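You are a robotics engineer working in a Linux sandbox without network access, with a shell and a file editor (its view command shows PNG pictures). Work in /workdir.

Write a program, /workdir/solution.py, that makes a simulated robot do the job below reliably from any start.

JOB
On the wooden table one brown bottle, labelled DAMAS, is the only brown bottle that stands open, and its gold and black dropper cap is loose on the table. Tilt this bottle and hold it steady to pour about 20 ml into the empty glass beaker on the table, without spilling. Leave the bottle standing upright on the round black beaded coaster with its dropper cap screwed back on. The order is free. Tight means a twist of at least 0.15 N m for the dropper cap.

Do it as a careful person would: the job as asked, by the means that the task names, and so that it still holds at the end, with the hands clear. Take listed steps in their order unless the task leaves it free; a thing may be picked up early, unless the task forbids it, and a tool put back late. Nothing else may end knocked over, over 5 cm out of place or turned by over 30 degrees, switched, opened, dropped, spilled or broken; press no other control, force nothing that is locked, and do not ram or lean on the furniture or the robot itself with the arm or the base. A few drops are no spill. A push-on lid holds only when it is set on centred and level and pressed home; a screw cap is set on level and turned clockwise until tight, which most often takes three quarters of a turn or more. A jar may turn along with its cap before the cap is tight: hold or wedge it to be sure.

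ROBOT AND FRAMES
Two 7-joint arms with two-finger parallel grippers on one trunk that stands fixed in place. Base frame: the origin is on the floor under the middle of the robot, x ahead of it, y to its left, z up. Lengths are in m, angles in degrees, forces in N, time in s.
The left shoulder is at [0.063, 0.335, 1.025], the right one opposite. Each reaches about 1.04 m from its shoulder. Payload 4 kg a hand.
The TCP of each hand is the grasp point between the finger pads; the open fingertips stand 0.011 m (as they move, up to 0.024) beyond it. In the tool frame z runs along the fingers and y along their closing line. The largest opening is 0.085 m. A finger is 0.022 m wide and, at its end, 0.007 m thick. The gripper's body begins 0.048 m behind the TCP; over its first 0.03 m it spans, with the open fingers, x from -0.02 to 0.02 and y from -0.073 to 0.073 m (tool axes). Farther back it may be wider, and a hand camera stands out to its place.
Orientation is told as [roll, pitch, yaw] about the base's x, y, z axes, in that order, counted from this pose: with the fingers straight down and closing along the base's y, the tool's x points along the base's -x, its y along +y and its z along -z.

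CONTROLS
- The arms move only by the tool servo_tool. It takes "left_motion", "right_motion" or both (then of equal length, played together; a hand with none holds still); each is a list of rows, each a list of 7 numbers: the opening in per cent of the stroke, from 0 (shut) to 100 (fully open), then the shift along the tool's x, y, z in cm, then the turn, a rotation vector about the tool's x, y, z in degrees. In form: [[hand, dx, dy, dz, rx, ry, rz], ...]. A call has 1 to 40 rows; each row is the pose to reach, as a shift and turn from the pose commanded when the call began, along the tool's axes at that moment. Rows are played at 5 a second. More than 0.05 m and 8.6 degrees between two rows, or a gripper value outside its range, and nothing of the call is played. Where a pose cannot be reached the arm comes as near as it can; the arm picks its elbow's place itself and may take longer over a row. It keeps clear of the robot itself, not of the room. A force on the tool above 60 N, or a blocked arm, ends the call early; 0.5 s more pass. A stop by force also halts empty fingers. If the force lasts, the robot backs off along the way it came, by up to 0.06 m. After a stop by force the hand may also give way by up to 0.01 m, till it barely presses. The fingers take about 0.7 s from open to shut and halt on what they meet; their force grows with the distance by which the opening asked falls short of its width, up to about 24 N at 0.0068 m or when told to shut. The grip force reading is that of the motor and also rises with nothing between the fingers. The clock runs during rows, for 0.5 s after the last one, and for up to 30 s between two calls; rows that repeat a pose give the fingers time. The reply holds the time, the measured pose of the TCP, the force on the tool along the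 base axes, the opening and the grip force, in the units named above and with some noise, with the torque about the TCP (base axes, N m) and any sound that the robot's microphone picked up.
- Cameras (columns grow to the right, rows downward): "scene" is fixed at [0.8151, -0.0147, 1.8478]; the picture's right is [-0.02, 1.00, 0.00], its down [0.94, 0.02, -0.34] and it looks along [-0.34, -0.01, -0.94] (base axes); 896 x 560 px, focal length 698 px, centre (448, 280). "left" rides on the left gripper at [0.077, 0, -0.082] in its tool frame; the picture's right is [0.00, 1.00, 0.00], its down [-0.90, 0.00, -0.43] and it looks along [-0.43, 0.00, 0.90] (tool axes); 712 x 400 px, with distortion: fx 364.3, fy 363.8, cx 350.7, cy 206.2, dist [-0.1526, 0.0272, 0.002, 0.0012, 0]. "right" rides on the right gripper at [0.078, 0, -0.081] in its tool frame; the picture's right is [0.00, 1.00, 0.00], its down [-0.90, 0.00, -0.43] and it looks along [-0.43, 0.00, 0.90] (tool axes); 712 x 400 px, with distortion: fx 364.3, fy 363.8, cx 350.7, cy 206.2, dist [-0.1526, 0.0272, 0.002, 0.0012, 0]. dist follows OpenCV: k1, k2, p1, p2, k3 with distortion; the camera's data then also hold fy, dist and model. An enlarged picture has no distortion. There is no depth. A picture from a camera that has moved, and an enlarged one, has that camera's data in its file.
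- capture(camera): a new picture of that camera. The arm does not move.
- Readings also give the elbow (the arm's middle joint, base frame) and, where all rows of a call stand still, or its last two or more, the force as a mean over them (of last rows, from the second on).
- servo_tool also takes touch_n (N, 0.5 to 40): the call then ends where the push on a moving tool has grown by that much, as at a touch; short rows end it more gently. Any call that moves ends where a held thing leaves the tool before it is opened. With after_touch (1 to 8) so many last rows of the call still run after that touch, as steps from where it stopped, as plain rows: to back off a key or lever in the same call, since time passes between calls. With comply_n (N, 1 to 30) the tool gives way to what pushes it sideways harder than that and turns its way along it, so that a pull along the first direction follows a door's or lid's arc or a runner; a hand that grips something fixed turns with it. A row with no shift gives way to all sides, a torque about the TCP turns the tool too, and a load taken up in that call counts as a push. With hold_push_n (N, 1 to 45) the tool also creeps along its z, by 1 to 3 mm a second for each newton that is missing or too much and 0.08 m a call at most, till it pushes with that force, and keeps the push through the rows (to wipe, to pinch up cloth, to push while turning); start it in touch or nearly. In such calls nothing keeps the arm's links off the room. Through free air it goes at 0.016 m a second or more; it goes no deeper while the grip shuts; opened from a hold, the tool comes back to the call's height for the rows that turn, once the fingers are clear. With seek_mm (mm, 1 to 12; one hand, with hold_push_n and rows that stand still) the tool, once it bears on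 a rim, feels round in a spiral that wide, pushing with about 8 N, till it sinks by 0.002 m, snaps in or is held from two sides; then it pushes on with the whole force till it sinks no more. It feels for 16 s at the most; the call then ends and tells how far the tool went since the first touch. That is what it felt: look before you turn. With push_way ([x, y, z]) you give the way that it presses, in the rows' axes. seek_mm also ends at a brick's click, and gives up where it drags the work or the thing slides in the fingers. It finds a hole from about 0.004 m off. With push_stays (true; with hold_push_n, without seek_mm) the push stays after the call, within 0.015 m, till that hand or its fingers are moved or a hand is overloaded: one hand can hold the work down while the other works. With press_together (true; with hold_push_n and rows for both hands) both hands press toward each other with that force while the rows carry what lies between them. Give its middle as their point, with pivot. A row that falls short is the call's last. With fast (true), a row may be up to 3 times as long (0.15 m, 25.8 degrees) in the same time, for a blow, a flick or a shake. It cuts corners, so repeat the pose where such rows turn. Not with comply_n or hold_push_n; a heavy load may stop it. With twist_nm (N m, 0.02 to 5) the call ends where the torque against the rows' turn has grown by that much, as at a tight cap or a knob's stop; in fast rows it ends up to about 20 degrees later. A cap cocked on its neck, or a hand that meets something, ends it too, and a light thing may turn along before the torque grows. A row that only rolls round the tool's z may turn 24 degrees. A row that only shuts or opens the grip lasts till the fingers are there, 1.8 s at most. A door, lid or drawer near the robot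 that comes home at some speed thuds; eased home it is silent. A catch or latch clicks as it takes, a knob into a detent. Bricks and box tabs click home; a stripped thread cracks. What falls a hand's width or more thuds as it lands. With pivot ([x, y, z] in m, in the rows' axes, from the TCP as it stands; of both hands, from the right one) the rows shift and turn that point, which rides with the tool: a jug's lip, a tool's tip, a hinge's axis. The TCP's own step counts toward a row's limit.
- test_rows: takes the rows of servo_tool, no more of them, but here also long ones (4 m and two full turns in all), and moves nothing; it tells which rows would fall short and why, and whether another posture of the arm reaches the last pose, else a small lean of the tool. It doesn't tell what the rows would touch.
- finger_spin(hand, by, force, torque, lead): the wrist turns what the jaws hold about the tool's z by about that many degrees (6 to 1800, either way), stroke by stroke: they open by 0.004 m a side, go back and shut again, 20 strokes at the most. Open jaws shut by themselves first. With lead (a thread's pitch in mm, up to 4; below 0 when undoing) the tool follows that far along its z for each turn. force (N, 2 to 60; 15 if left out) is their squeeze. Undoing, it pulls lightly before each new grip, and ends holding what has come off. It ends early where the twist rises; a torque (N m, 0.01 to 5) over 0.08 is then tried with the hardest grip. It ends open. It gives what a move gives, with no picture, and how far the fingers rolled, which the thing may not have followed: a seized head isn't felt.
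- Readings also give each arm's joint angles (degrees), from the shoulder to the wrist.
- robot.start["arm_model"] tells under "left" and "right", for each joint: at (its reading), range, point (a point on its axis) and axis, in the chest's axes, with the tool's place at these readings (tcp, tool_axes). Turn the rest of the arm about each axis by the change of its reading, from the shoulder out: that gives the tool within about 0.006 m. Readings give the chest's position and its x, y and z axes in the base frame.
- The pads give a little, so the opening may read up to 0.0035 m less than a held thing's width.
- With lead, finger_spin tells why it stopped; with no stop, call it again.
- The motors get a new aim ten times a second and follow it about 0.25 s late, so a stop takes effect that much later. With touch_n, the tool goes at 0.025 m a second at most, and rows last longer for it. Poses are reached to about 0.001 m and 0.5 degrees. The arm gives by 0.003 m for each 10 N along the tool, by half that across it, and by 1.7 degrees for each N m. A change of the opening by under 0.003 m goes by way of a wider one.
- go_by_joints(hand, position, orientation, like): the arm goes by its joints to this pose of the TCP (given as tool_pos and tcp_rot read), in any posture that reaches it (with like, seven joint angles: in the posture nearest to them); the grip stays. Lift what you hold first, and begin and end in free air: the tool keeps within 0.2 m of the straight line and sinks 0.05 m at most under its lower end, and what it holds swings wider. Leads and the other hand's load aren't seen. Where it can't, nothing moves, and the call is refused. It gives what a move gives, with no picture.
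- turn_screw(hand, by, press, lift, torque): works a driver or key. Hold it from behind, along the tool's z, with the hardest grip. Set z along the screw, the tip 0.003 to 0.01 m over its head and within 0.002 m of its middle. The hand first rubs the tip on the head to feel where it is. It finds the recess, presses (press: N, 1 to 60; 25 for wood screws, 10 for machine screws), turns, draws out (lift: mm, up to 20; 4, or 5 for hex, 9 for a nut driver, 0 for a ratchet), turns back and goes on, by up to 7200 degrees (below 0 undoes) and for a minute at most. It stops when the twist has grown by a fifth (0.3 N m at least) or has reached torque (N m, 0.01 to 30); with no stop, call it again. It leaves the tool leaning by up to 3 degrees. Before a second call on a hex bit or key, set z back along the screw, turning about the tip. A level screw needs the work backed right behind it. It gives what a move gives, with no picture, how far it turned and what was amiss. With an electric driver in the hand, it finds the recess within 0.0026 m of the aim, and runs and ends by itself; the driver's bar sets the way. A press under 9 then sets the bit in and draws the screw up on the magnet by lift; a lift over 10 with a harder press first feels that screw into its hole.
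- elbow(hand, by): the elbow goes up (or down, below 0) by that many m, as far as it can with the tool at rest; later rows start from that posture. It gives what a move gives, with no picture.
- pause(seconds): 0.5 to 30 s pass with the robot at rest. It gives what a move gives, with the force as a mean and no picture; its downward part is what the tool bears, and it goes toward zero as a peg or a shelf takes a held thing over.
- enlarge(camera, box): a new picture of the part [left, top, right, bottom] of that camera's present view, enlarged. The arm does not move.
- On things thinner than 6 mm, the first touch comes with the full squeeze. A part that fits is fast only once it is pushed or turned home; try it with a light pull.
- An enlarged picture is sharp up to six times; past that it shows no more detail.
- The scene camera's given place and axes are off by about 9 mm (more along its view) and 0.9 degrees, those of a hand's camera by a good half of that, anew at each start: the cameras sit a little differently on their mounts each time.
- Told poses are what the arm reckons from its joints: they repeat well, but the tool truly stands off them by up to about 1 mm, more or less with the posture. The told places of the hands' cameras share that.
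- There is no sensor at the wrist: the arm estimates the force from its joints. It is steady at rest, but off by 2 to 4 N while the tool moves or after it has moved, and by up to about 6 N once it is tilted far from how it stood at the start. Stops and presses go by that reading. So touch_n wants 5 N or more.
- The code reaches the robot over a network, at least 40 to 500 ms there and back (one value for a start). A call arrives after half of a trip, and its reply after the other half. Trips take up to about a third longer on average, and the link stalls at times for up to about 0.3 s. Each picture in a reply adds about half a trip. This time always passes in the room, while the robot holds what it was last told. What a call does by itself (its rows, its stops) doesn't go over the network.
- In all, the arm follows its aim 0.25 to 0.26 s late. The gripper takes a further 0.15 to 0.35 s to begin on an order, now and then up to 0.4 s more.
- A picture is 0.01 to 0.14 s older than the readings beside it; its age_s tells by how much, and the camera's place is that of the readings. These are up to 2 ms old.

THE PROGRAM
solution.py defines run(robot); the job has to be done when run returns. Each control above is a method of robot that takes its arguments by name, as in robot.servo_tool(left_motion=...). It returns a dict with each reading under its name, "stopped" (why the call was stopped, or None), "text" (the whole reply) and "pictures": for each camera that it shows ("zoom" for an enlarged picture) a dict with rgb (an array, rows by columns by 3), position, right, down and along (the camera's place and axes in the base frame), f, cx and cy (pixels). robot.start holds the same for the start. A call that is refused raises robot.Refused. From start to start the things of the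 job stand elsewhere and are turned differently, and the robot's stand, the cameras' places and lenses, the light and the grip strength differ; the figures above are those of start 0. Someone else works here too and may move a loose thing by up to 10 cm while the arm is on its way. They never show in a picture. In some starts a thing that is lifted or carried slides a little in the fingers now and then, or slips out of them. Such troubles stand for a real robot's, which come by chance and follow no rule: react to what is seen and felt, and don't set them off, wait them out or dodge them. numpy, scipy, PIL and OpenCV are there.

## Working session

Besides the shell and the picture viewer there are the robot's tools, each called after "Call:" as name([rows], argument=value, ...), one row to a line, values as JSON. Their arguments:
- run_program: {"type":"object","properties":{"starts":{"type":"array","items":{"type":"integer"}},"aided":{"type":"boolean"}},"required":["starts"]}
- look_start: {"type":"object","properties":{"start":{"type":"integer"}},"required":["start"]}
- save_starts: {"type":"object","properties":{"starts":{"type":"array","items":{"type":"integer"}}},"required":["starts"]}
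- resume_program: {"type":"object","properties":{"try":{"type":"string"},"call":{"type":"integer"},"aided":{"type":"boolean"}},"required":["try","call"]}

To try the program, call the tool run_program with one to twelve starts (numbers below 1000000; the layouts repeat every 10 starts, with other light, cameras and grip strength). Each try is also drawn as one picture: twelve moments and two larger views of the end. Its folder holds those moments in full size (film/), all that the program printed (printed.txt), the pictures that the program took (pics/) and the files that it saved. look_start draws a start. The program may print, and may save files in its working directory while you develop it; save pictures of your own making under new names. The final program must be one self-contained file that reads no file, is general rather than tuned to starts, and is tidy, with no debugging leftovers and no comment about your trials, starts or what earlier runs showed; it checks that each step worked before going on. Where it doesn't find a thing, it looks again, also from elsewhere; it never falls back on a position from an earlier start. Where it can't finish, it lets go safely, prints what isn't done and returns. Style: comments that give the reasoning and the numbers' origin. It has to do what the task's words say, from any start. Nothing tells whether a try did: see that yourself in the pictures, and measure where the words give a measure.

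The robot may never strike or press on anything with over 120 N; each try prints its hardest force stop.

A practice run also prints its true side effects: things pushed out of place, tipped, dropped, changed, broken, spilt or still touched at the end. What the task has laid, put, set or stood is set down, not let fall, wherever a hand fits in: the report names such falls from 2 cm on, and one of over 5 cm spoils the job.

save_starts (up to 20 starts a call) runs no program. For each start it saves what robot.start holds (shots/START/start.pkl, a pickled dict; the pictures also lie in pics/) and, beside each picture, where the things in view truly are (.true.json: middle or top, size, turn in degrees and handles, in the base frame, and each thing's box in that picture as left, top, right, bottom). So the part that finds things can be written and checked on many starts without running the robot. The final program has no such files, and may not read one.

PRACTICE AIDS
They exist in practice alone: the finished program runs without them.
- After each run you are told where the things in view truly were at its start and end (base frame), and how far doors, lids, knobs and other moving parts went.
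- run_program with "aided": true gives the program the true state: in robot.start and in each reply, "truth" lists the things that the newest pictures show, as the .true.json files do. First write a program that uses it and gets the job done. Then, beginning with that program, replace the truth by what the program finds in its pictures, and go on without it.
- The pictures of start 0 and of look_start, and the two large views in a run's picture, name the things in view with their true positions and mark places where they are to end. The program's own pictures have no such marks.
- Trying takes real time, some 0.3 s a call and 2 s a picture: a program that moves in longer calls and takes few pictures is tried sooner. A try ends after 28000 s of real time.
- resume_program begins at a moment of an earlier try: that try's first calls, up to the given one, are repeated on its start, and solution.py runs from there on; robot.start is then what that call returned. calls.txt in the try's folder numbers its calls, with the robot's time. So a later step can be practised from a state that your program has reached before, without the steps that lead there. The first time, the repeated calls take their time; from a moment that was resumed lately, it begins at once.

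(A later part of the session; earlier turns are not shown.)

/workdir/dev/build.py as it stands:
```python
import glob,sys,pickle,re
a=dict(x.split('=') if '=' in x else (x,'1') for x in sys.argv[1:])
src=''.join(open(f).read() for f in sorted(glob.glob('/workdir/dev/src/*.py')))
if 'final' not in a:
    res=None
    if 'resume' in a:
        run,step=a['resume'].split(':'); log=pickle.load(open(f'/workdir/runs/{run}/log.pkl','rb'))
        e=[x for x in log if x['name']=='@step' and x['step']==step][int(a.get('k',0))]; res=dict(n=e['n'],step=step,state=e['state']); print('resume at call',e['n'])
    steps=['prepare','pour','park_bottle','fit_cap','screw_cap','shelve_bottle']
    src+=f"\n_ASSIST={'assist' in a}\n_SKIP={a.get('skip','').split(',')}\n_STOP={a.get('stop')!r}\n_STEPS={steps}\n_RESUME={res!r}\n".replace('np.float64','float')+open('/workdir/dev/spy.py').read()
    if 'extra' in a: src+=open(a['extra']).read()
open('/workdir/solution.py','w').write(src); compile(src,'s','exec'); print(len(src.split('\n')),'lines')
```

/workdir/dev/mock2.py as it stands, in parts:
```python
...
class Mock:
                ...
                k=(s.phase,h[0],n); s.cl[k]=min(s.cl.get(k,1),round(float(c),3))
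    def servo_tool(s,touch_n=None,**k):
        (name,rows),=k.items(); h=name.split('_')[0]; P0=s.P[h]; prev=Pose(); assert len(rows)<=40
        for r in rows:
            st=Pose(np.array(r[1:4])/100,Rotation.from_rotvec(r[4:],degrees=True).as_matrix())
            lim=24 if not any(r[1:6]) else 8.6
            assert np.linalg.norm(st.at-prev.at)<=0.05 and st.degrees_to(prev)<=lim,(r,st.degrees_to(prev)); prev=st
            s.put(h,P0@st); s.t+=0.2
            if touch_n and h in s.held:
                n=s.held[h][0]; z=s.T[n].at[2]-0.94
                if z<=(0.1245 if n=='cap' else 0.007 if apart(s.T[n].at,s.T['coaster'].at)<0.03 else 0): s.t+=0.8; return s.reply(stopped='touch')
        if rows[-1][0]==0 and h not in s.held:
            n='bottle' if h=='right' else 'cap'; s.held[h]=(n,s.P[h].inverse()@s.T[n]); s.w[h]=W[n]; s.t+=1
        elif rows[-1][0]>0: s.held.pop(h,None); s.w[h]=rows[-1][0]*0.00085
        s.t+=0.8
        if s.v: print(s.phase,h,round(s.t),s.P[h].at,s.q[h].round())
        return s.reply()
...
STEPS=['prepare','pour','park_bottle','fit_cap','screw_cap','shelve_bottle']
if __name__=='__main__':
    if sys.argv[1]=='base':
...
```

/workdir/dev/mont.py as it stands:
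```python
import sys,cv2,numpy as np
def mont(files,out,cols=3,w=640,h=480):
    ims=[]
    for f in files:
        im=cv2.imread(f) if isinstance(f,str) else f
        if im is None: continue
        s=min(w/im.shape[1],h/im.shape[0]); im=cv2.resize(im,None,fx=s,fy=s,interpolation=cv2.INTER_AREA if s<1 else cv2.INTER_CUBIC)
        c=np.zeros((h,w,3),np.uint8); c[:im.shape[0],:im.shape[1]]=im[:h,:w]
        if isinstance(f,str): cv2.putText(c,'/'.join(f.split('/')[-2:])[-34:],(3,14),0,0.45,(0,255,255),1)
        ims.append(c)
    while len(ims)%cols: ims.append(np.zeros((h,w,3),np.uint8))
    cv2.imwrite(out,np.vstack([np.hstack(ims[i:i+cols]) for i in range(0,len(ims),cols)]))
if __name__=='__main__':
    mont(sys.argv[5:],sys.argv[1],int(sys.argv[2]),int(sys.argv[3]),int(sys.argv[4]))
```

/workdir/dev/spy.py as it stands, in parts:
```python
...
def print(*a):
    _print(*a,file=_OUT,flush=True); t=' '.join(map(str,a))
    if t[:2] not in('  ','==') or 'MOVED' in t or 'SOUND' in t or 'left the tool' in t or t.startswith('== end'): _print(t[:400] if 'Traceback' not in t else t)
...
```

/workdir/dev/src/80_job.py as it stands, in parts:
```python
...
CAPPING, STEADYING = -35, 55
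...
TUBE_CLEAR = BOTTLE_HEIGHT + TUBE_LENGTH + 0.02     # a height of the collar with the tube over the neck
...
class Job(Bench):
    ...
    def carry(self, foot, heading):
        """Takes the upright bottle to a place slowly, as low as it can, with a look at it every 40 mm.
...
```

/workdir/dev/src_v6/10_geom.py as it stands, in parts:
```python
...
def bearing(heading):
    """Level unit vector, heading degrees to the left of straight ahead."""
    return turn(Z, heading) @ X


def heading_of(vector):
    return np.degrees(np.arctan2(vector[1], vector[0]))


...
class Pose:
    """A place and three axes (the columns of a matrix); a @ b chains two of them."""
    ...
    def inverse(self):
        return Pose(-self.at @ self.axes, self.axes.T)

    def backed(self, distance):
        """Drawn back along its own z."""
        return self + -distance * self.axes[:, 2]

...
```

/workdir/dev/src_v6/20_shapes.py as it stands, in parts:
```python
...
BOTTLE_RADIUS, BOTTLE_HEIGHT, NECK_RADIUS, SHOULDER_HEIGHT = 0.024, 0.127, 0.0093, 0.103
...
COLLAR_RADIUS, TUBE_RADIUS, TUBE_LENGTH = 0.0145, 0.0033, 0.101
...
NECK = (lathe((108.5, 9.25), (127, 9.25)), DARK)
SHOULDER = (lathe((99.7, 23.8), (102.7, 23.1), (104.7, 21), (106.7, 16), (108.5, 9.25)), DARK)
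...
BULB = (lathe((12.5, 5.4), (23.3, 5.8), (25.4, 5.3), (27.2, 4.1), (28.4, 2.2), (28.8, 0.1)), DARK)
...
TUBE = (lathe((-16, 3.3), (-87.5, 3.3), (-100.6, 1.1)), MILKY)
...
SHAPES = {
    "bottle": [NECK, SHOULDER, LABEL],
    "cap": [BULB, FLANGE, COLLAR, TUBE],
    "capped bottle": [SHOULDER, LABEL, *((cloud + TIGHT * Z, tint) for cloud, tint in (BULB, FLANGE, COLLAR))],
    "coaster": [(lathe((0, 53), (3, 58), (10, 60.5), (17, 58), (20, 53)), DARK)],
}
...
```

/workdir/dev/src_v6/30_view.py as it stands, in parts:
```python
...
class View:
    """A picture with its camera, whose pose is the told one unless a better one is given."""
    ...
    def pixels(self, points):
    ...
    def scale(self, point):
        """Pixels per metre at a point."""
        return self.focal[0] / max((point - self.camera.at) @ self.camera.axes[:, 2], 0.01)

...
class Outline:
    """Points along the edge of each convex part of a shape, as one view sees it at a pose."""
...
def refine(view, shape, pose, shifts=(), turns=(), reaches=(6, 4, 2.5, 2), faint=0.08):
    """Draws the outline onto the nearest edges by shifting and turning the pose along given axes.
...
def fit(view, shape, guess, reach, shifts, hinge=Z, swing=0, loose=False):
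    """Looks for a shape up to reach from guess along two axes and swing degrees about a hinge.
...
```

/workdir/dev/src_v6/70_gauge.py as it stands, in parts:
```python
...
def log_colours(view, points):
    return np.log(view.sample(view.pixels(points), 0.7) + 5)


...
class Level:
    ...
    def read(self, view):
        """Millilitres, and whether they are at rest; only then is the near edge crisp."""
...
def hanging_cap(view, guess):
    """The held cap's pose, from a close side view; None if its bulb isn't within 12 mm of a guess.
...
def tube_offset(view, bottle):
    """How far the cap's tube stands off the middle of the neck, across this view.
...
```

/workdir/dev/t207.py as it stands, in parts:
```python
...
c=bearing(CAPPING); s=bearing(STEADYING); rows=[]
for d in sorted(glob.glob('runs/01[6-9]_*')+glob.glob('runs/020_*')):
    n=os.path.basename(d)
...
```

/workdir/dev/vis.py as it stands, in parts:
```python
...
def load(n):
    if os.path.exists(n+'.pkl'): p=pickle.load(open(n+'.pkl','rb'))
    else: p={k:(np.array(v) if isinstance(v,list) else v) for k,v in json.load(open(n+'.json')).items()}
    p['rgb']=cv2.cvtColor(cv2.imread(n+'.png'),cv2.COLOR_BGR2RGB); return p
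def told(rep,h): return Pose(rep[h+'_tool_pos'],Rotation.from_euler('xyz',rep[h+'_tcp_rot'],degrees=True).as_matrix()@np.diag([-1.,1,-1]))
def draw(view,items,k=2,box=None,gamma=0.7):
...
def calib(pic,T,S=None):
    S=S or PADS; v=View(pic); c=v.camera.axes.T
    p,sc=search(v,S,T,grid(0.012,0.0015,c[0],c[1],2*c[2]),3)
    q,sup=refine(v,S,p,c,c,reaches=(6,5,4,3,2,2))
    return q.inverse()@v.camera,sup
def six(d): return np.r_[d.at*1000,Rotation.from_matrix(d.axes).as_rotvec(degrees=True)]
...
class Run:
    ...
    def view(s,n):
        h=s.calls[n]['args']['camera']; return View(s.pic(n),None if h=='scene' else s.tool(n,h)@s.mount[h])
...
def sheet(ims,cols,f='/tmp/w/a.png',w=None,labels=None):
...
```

View /tmp/w/a.png

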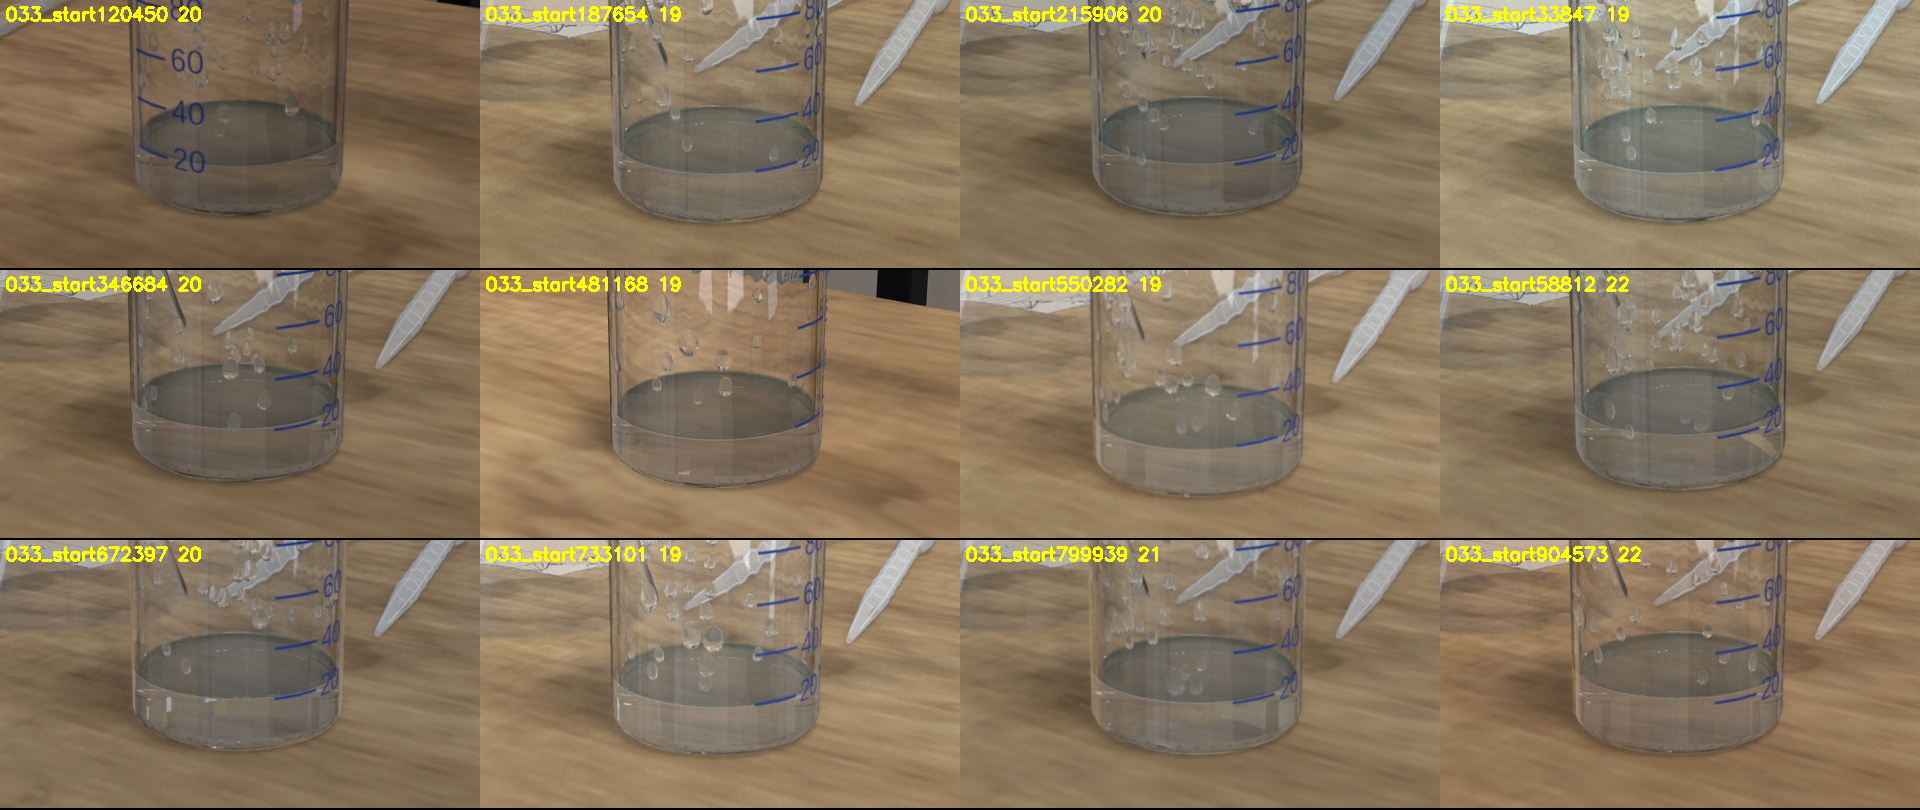

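View /tmp/w/b.png

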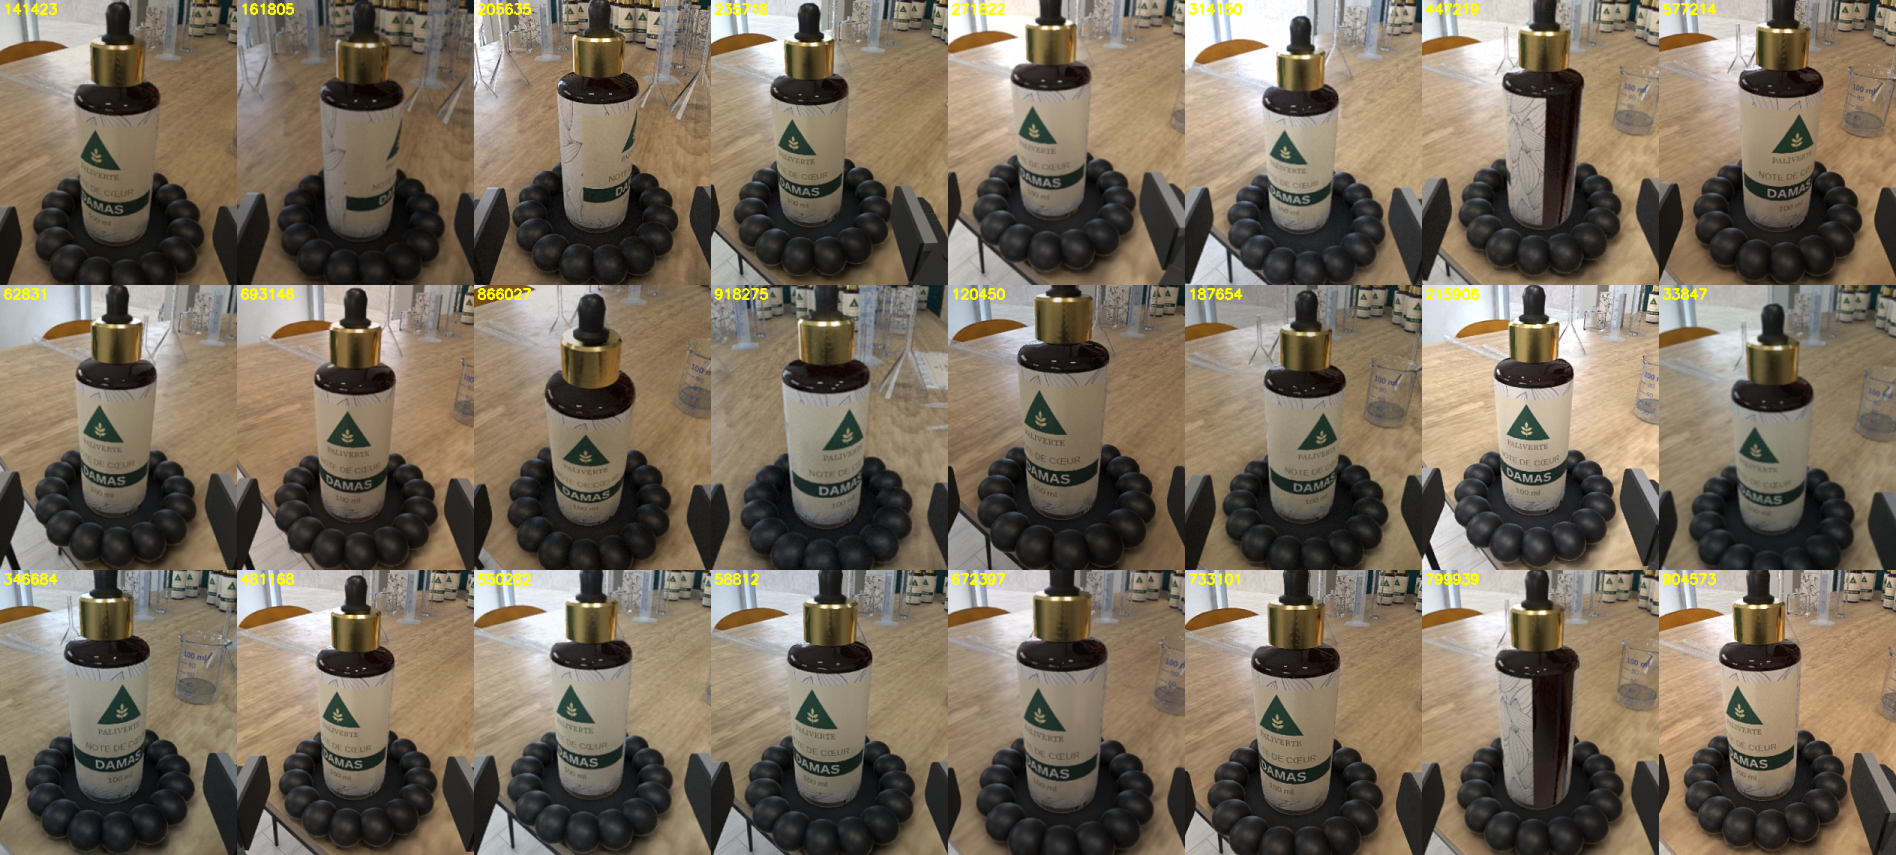

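```bash
cd /workdir && D=runs/033_start733101 && sed -n 150,225p $D/calls.txt | tr '\n' ';' | sed 's/ s / /g; s/servo_tool/sv/g'; echo; python3 - <<'E'
exec(open('/workdir/dev/vis.py').read())
D='runs/033_start733101/pics/'
fs=sorted(glob.glob(D+'*.png'),key=lambda f:int(os.path.basename(f).split('_')[0]))
idx=[i for i,f in enumerate(fs) if 'zoom' in f and (j:=json.load(open(f[:-4]+'.json')))['position'][2]>1.29 and j['down'][2]<-0.7 and j['along'][1]>0.5]
sel=fs[idx[0]:idx[1]+10]; print([os.path.basename(f) for f in sel])
sel=[f for f in sel if 'zoom' in f or json.load(open(f[:-4]+'.json'))['position'][2]<1.12][:18]
sheet([cv2.imread(f) for f in sel],4,labels=[os.path.basename(f) for f in sel])
E
```

```text
150 246.5 capture;151 247.9 enlarge;152 250.1 sv;153 252.1 sv;154 254.0 sv;155 257.3 sv;156 258.9 go_by_joints;157 260.6 sv;158 263.0 sv;159 265.6 sv;160 267.9 sv;161 270.8 sv;162 271.0 capture;163 271.3 enlarge;164 273.6 sv;165 274.5 sv;166 276.9 sv;167 277.1 capture;168 279.0 sv;169 279.2 capture;170 282.0 sv;171 284.4 sv;172 284.7 capture;173 285.1 capture;174 285.5 enlarge;175 288.0 sv;176 289.9 sv;177 291.1 pause;178 293.2 sv;179 294.8 sv;180 296.7 sv;181 298.2 sv;182 300.7 sv;183 300.9 capture;184 301.2 enlarge;185 303.4 sv;186 304.3 sv;187 306.6 sv;188 306.8 capture;189 308.7 sv;190 308.9 capture;191 311.8 sv;192 314.0 sv;193 314.2 capture;194 314.6 capture;195 315.2 enlarge;196 317.6 sv;197 322.1 sv;198 322.3 capture;199 322.6 capture;200 324.2 sv;201 324.4 capture;202 324.7 capture;203 326.3 sv;204 326.6 capture;205 326.9 capture;206 328.6 sv;207 328.8 capture;208 329.1 capture;209 330.8 sv;210 334.4 sv;211 335.6 pause;212 337.0 sv;213 339.7 sv;214 344.0 sv;215 386.9 finger_spin;216 388.4 sv;217 390.1 sv;218 390.3 capture;219 393.0 sv;220 400.6 go_by_joints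;221 402.1 sv;222 402.4 capture;223 404.9 sv;224 405.1 capture;225 407.6 sv;
['193_zoom.png', '197_right.png', '199_right.png', '203_right.png', '204_left.png', '205_zoom.png', '215_right.png', '216_zoom.png', '220_right.png', '222_right.png', '226_right.png', '227_left.png', '228_zoom.png', '231_right.png', '232_left.png', '234_right.png', '235_left.png']
```

View /tmp/w/a.png

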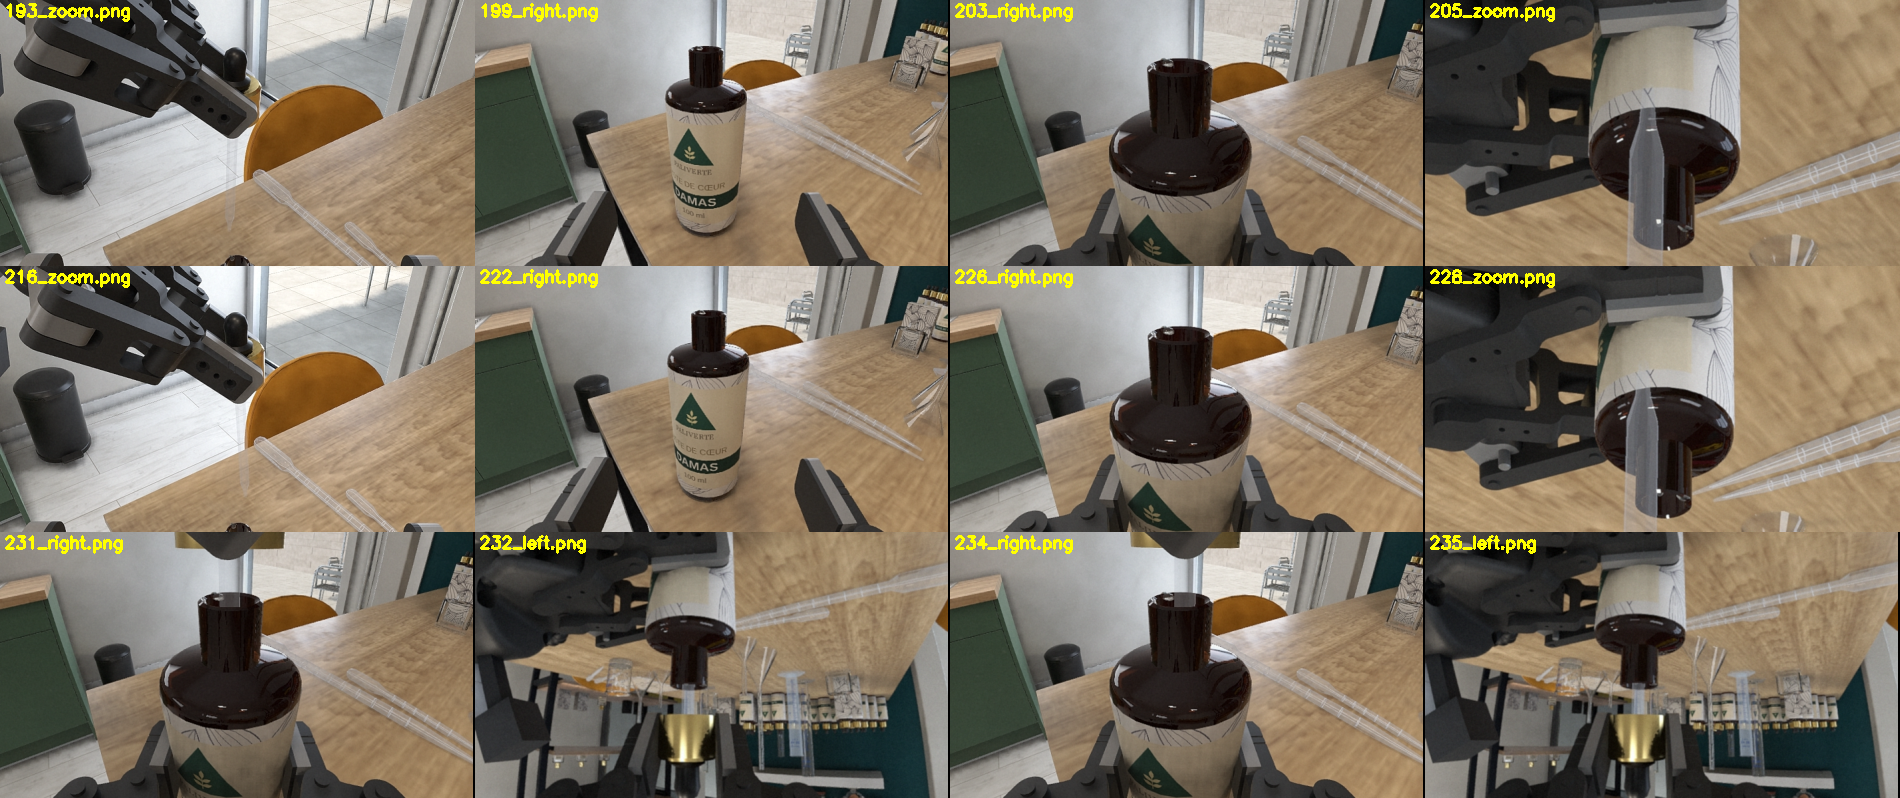

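Call:
save_starts(starts=[733101,67284])

```text
shots/733101: start.pkl, pics/000_scene.true.json, pics/000_right.true.json, pics/000_left.true.json
shots/67284: start.pkl, pics/000_scene.true.json, pics/000_right.true.json, pics/000_left.true.json
```

```bash
cd /workdir && cat > dev/t733.py <<'E'
exec(open('/workdir/dev/vis.py').read())
S=pickle.load(open('shots/733101/start.pkl','rb'))
D='runs/033_start733101/pics/'
M={};TM={}
for h in('left','right'):
    p=load(D+f'000_{h}'); T=told(S,h); M[h],sup=calib(p,T); TM[h]=T.inverse()@View(p).camera
    print(h,'mount err',six(TM[h].inverse()@M[h]),sup)
def V(n,h):
    p=load(D+n); v=View(p); T=v.camera@TM[h].inverse(); return View(p,T@M[h]),T
v,T=V('203_right','right'); B=Pose([*T.backed(-0.004).at[:2],0.94]); B,s=fit(v,SHAPES['bottle'],B,0.01,(X,Y)); print(B.at,s)
ims=[]
for n in('193_zoom','216_zoom'):
    v,T=V(n,'right'); g=Pose(B.at+(TUBE_CLEAR+0.02)*Z)
    c=hanging_cap(v,g); print(n,(c.at-g.at)@bearing(CAPPING),c.at,c.axes[:,2],np.degrees(c.axes[:,2]@bearing(CAPPING))); ims.append(draw(v,[([BULB,TUBE],c,(0,255,0))],k=3,box=30,gamma=1.3)); ims.append(draw(v,[([BULB,TUBE],c,(0,255,0))],k=3,box=30,gamma=1.3)*0+cv2.resize(np.uint8(v.rgb[...,::-1]),None,fx=3,fy=3,interpolation=cv2.INTER_CUBIC)[tuple(slice(int(a*3),int(b*3)) for a,b in zip(*[(lambda u:(np.clip(u.min(0)-30,0,v.size-2)[::-1],np.clip(u.max(0)+30,0,v.size)[::-1]))(v.pixels(c.carry(Outline(v,[BULB,TUBE],c).points)))][0]))])
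v,T=V('226_right','right'); B=Pose([*T.backed(-0.004).at[:2],0.94]); B,s=fit(v,SHAPES['bottle'],B,0.01,(X,Y))
fs=[os.path.basename(f)[:-4] for f in sorted(glob.glob(D+'2[34]?_*.png'))]; print(fs)
for n in fs[:8]:
    h=n[4:]; v,T=V(n,h); o=tube_offset(v,B); print(n,1000*o@bearing(CAPPING),1000*o@bearing(STEADYING),T.at)
    if h=='right':
        u=v.pixels(B.carry(BOTTLE_HEIGHT*Z)).astype(int); ims.append(cv2.resize(np.uint8(255*(v.rgb[max(u[1]-70,0):u[1]+50,u[0]-60:u[0]+60,::-1]/255)**0.7),None,fx=4,fy=4,interpolation=cv2.INTER_CUBIC))
sheet(ims,4)
E
python3 dev/t733.py
```

```text
left mount err [ 8.2933 -5.7555  5.4186 -0.3227  0.4249 -0.2329] [1.     0.8065 0.8434 0.7527]
right mount err [ 1.0474 -2.8937  7.5224  0.2406 -0.3111 -0.205 ] [1.     0.7714 1.     0.7453]
[0.6059 0.2567 0.94  ] [0.6493 0.5822 0.3635]
193_zoom -0.0020605724868398875 [0.6042 0.2579 1.2066] [ 0.0316 -0.0217  0.9993] 2.1993711958318247
216_zoom -0.0005099278317162196 [0.6054 0.257  1.2075] [-0.0373  0.0258  0.999 ] -2.5990694534184033
['231_right', '232_left', '234_right', '235_left', '237_right', '238_left', '240_right', '241_left']
231_right -0.9997797619395205 -0.020986367389147286 [0.6039 0.2534 1.0028]
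232_left -0.013858852415267655 -0.19951925272946916 [0.5971 0.2619 1.1031]
234_right -1.0997576219941405 -0.02309053628295111 [0.6039 0.2534 1.0028]
235_left -0.006967364117898294 -0.0997569839021086 [0.5983 0.2609 1.103 ]
237_right 2.0995398514547254 0.04395921010921044 [0.6039 0.2534 1.0028]
238_left 0.04560018105590829 0.5982646767841882 [0.5995 0.261  1.1031]
240_right -0.8998020887046813 -0.018873292312828183 [0.6039 0.2534 1.0028]
241_left -0.027133070576729007 -0.39907868457368983 [0.597  0.2617 1.1034]
```

View /tmp/w/a.png

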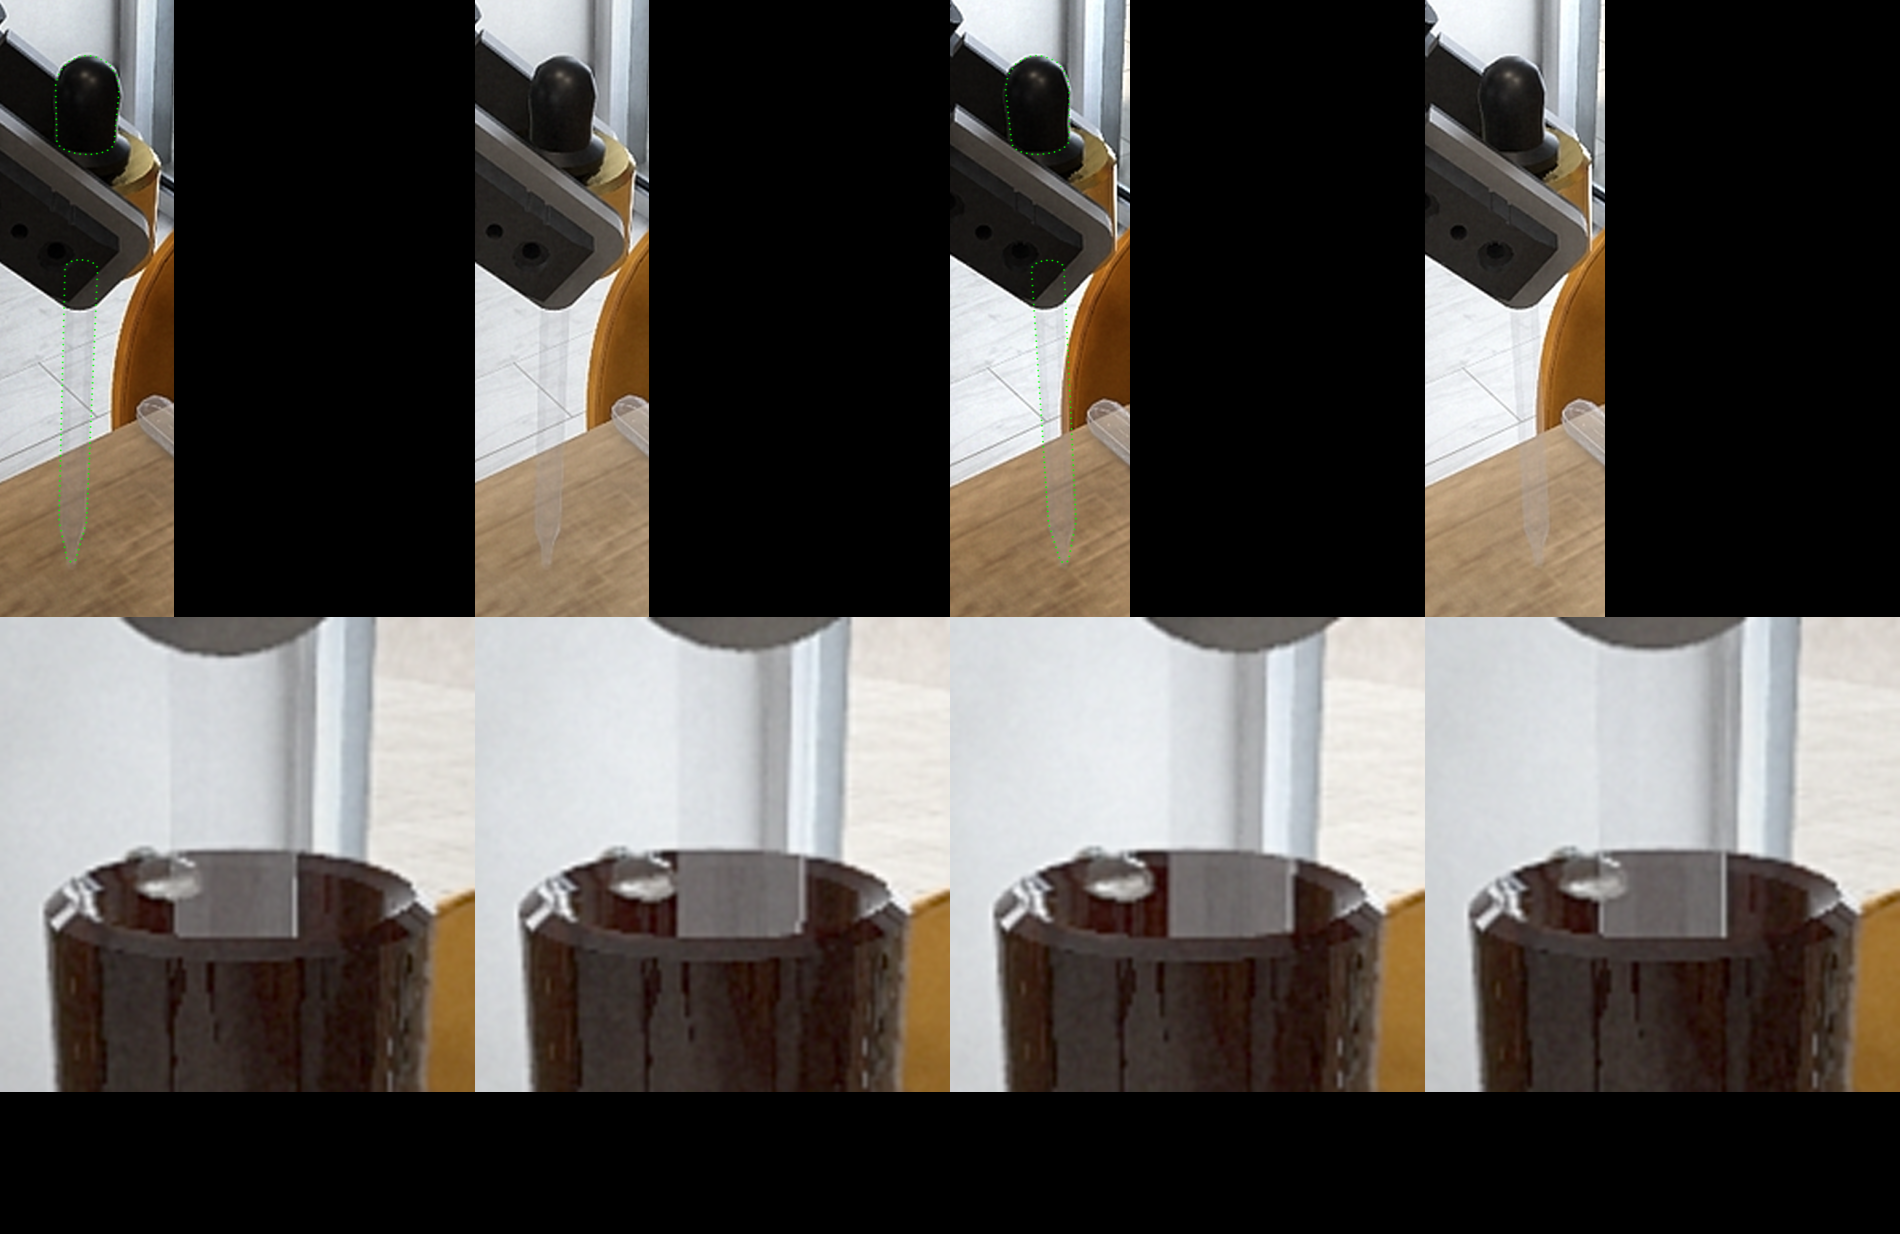

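```bash
cd /workdir && cat > dev/t734.py <<'E'
exec(open('/workdir/dev/vis.py').read())
from multiprocessing import Pool
def tubes(view,bottle,cfgs):
    bottle,sup=refine(view,[NECK,SHOULDER],bottle,(X,Y,Z))
    mouth=bottle.carry(BOTTLE_HEIGHT*Z); ahead=bearing(heading_of(mouth-view.camera.at))
    side,across=np.cross(Z,ahead),np.arange(-0.006,0.006,0.0001); out=[]
    for reach,pc in cfgs:
        points=mouth+np.outer(across,side)+np.linspace(-reach,reach,13)[:,None,None]*ahead
        tone=np.percentile(log_colours(view,points).mean(-1),pc,axis=0); tone=np.minimum(tone,np.percentile(tone,70))
        offsets=across[np.abs(across)<0.004]; bands=np.abs(across-offsets[:,None])<TUBE_RADIUS
        match=(bands-bands.mean(axis=1,keepdims=True))@tone/bands.std(axis=1)
        out.append((1000*offsets[match.argmax()],match.max()/len(tone)/tone.std()))
    return bottle,mouth,side,np.array(out),sup
CF=[(0.003,50),(0.003,25),(0.003,10),(0.004,20)]
def one(d):
    fs=sorted(glob.glob(d+'/pics/*.png'),key=lambda f:int(os.path.basename(f).split('_')[0])); res=[]
    for a,b in zip(fs,fs[1:]):
        if not(a.endswith('_right.png') and b.endswith('_left.png')): continue
        ja,jb=[json.load(open(f[:-4]+'.json')) for f in(a,b)]
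        if not(ja['position'][2]<1.11 and 1.07<jb['position'][2]<1.14 and jb['down'][2]>0 and np.hypot(*np.subtract(ja['position'],jb['position'])[:2])<0.2): continue
        vr,vl=View(load(a[:-4])),View(load(b[:-4]))
        g=Pose([*(vr.camera.at+0.076*bearing(heading_of(vr.camera.axes[:,2])))[:2],0.94])
        B,s=fit(vr,SHAPES['bottle'],g,0.02,(X,Y),loose=True)
        for f,v in((a,vr),(b,vl)):
            Bv,s=fit(v,[NECK,SHOULDER],B,0.015,(v.camera.axes[:,0],v.camera.axes[:,1]))
            Bv,m,side,o,sup=tubes(v,Bv,CF); u=v.pixels(m).astype(int); k=int(0.013*v.scale(m))
            im=cv2.resize(np.uint8(255*(v.rgb[max(u[1]-k,0):u[1]+k,u[0]-k:u[0]+k,::-1]/255)**0.7),(240,240),interpolation=cv2.INTER_CUBIC)
            for i,col in enumerate([(0,0,255),(0,255,0),(255,100,0),(0,255,255)]):
                for e in(-1,1):
                    x=(v.pixels(m+(o[i,0]/1000+e*TUBE_RADIUS)*side)[0]-(u[0]-k))*120/k; cv2.line(im,(int(x),170+12*i),(int(x),180+12*i),col,1)
            res.append((f,o,sup,im))
    return res
if __name__=='__main__':
    R=sum(Pool(8).map(one,sorted(glob.glob('runs/01[6-9]_*')+glob.glob('runs/02[0-3]_*')+glob.glob('runs/02[89]_*')+glob.glob('runs/03[23]_*'))),[])
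    pickle.dump(R,open('/tmp/w/tubes.pkl','wb'))
    for h in('right','left'):
        O=np.array([r[1] for r in R if r[0].endswith(h+'.png')]); print(h,len(O),'corr mean',O[...,1].mean(0),'min',O[...,1].min(0),'diff',(O[...,0]-O[:,:1,0]).mean(0),(O[...,0]-O[:,:1,0]).std(0))
    bad=[r for r in R if np.ptp(r[1][:,0])>0.45]; print(len(bad))
    for r in bad[:24]: print(r[0],r[1][:,0],r[1][:,1].round(2),r[2].round(2))
    sheet([r[3] for r in bad[:24]],8,labels=[r[0].split('/')[1][9:]+r[0][-9:-4] for r in bad[:24]])
E
python3 dev/t734.py
```

```text
right 193 corr mean [0.8857 0.9075 0.9146 0.9168] min [0.3569 0.3551 0.397  0.431 ] diff [ 0.     -0.0285 -0.0187 -0.0181] [0.     0.2287 0.3879 0.3889]
left 193 corr mean [0.857  0.8784 0.8932 0.8947] min [0.4793 0.492  0.4981 0.5133] diff [0.     0.0161 0.015  0.0192] [0.     0.183  0.1919 0.191 ]
8
runs/022_start640219/pics/188_left.png [-1.9 -0.3 -0.2 -0.2] [0.65 0.67 0.73 0.73] [0.76 0.77]
runs/022_start640219/pics/194_left.png [-2.1 -0.3 -0.2 -0.2] [0.61 0.67 0.74 0.74] [0.74 0.79]
runs/028_start912347/pics/185_right.png [-0.4  0.1  3.9  3.9] [0.65 0.6  0.57 0.57] [0.22 0.3 ]
runs/029_start371257/pics/190_right.png [0.8 0.4 0.3 0.3] [0.68 0.77 0.95 0.95] [0.64 0.64]
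runs/033_start120450/pics/188_right.png [3.1 2.5 2.4 2.4] [0.91 0.91 0.92 0.93] [0.35 0.29]
runs/033_start733101/pics/231_right.png [ 1.1  0.1 -0.1 -0.1] [0.81 0.94 0.93 0.93] [0.68 0.65]
runs/033_start733101/pics/234_right.png [ 1.1 -1.5 -1.4 -1.4] [0.58 0.9  0.95 0.95] [0.7  0.66]
runs/033_start733101/pics/240_right.png [ 1.1  0.  -0.1 -0.1] [0.79 0.96 0.95 0.94] [0.68 0.65]
```

View /tmp/w/a.png

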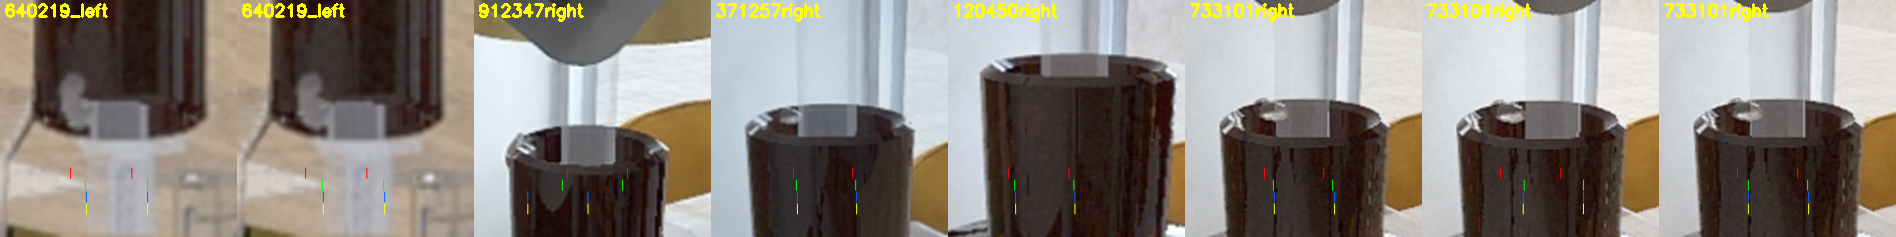

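```bash
cd /workdir && python3 - <<'E'
import glob
f=glob.glob('dev/src/70_gauge*')[0]; s=open(f).read()
a='''    tone = np.median(log_colours(view, points).mean(-1), axis=0)
    tone = np.minimum(tone, np.percentile(tone, 70))    # no glint may outshine the tube
'''
b='''    # The tube runs through the whole mouth, a drop on the rim only through a part of it.
    tone = np.percentile(log_colours(view, points).mean(-1), 25, axis=0)
    tone = np.minimum(tone, np.percentile(tone, 70))    # no glint may outshine the tube
'''
assert s.count(a)==1; open(f,'w').write(s.replace(a,b))
E
python3 dev/build.py final && diff solution.py dev/final_v4.py; awk 'length>112' solution.py; cp solution.py dev/final_v5.py; cat dev/src/40_overhead*; grep -n -i -E "trial|debug|todo|start [0-9]|earlier run|open\(|pickle|truth" solution.py
```

```text
1482 lines
930,931c930
<     # The tube runs through the whole mouth, a drop on the rim only through a part of it.
<     tone = np.percentile(log_colours(view, points).mean(-1), 25, axis=0)
---
>     tone = np.median(log_colours(view, points).mean(-1), axis=0)
class Overhead:
    """The scene picture redrawn as a plan of all that the arms can reach, 1 mm to a pixel."""

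    CORNER = np.array([0.40, -0.60])
    SIZE = (600, 1200)

    def __init__(self, view, table):
        self.view, self.table = view, table
        plan, seen = self.plan(0.0)
        # The wood is warmer in colour than the floor under any light; the chairs are warmer still.
        warmth = cv2.GaussianBlur(plan[..., 0] - plan[..., 2], (0, 0), 3)
        lit = seen & (plan.mean(-1) > np.median(plan.mean(-1)[seen]) - 0.5)
        floor, wood = np.percentile(warmth[lit], [10, 75])
        for _ in range(5):
            warm = warmth > (floor + wood) / 2
            floor, wood = np.median(warmth[lit & ~warm]), np.median(warmth[lit & warm])
        bare = (lit & (np.abs(warmth - wood) < 0.55 * (wood - floor))).astype(np.uint8)
        bare = cv2.morphologyEx(bare, cv2.MORPH_OPEN, np.ones((9, 9), np.uint8))
        _, patches, stats, _ = cv2.connectedComponentsWithStats(bare)
        self.bare = (patches == 1 + stats[1:, cv2.CC_STAT_AREA].argmax()).astype(np.uint8)
        self.top = cv2.fillConvexPoly(np.zeros_like(bare), cv2.convexHull(cv2.findNonZero(self.bare)), 1)
        self.wood = np.median(plan[self.bare > 0], axis=0)

    def place(self, row, column, height=0.0):
        return np.stack(np.broadcast_arrays(self.CORNER[0] + row / 1000, self.CORNER[1] + column / 1000,
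                                            self.table + height), -1)

    def plan(self, height):
        """Log colours on the level plane this far above the table, and where it is in view."""
        pixels = self.view.pixels(self.place(*np.indices(self.SIZE), height))
        return np.log(self.view.sample(pixels) + 8), self.view.shows(pixels)

    @staticmethod
    def ring(inner, outer):
        reach = int(outer) + 1
        radius = np.hypot(*np.mgrid[-reach:reach + 1, -reach:reach + 1])
        return ((radius >= inner) & (radius <= outer)).astype(np.uint8)

    def around(self, image, inner, outer):
        """Mean over a ring (radii in mm) about each pixel."""
        ring = self.ring(inner, outer)
        return cv2.filter2D(image, -1, ring / ring.sum())

    def find(self, name, hands, last=None):
        """The pose of a thing on the table and how well it matches (about 1 at best).

        hands are points on the robot: its black grippers must not pass for a dark thing. Nor may
        something far from its last pose: it is moved by 0.1 m at most, and rolls little further.
        """
        height = {"bottle": SHOULDER_HEIGHT, "capped bottle": SHOULDER_HEIGHT, "beaker": BEAKER_HEIGHT,
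                  "coaster": COASTER_FLOOR, "cap": COLLAR_RADIUS}[name]
        plan, seen = self.plan(height)
        tone = (plan - self.wood).astype(np.float32)
        grey = tone.mean(-1)
        dark = np.clip(-grey / 0.4 - 0.75, 0, 1)
        # The collar is gold with pale streaks.
        gold = np.clip((tone[..., 1] - tone[..., 2]) / 0.12 - 0.5, 0, 1)
        gold = cv2.morphologyEx(gold, cv2.MORPH_CLOSE, np.ones((11, 11), np.uint8))
        if name == "coaster":
            score = self.around(dark, 0, 55) - self.around(dark, 67, 77)
        elif name in ("bottle", "capped bottle"):
            glass = dark if name == "bottle" else np.maximum(dark, gold)
            score = self.around(glass, 0, 21) - self.around(glass, 28, 36)
        elif name == "cap":
            # The bulb is a dark blob 20 mm from the collar's middle.
            bulb = self.around(dark, 0, 7) - self.around(dark, 11, 17)
            score = np.minimum(self.around(gold, 0, 15) - self.around(gold, 20, 28),
                               cv2.dilate(bulb, self.ring(17, 23)))
        else:
            # From above the glass shows only by its rim, a dark line 2 mm wide.
            line = cv2.morphologyEx(cv2.GaussianBlur(grey, (0, 0), 0.7), cv2.MORPH_BLACKHAT,
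                                    np.ones((7, 7), np.uint8))
            line = np.clip(line / 0.25, 0, 1)
            score = (self.around(line, 24.5, 26.5) - self.around(line, 29, 33) / 2
                     - self.around(line, 18, 22) / 2 - self.around(dark, 0, 20))
        eye, free = self.view.camera.at, self.top.copy()
        rays = hands[hands[:, 2] < eye[2] - 0.02] - eye
        cast = eye + rays * (self.table + height - eye[2]) / rays[:, 2:]
        for row, column in np.round((cast[:, :2] - self.CORNER) * 1000).astype(int):
            free[max(row, 0):max(row + 1, 0), max(column, 0):max(column + 1, 0)] = 0
        allowed = seen & (cv2.erode(free, self.ring(0, 12)) > 0)
        if last is not None:
            allowed &= np.linalg.norm(self.place(*np.indices(self.SIZE)) - last.at, axis=-1) < 0.25
        row, column = np.unravel_index(np.where(allowed, score, -1).argmax(), self.SIZE)
        pose, match = Pose(self.place(row, column)), score[row, column]
        if name == "cap":
            heading = max(range(0, 360, 3), key=lambda heading: cv2.getRectSubPix(
                bulb, (1, 1), tuple(([row, column] + 20 * bearing(heading)[:2])[::-1]))[0, 0])
            pose = Pose(pose.at + COLLAR_RADIUS * Z, turn(Z, heading) @ turn(Y, 90))
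            # Collar and bulb are too close together for a good heading; the long tube gives that.
            pose, _ = fit(self.view, SHAPES["cap"], pose, 0.012, (X, Y), Z, 44)
        return pose, float(match) if allowed[row, column] else 0.0

    def open_places(self, margin):
        """Places on the table, 10 mm apart, with nothing but bare wood within margin."""
        room = cv2.distanceTransform(np.pad(self.bare, 1), cv2.DIST_L2, 5)[1:-1, 1:-1]
        rows, columns = np.nonzero(room[::10, ::10] > 1000 * margin)
        return self.place(10 * rows, 10 * columns)
```

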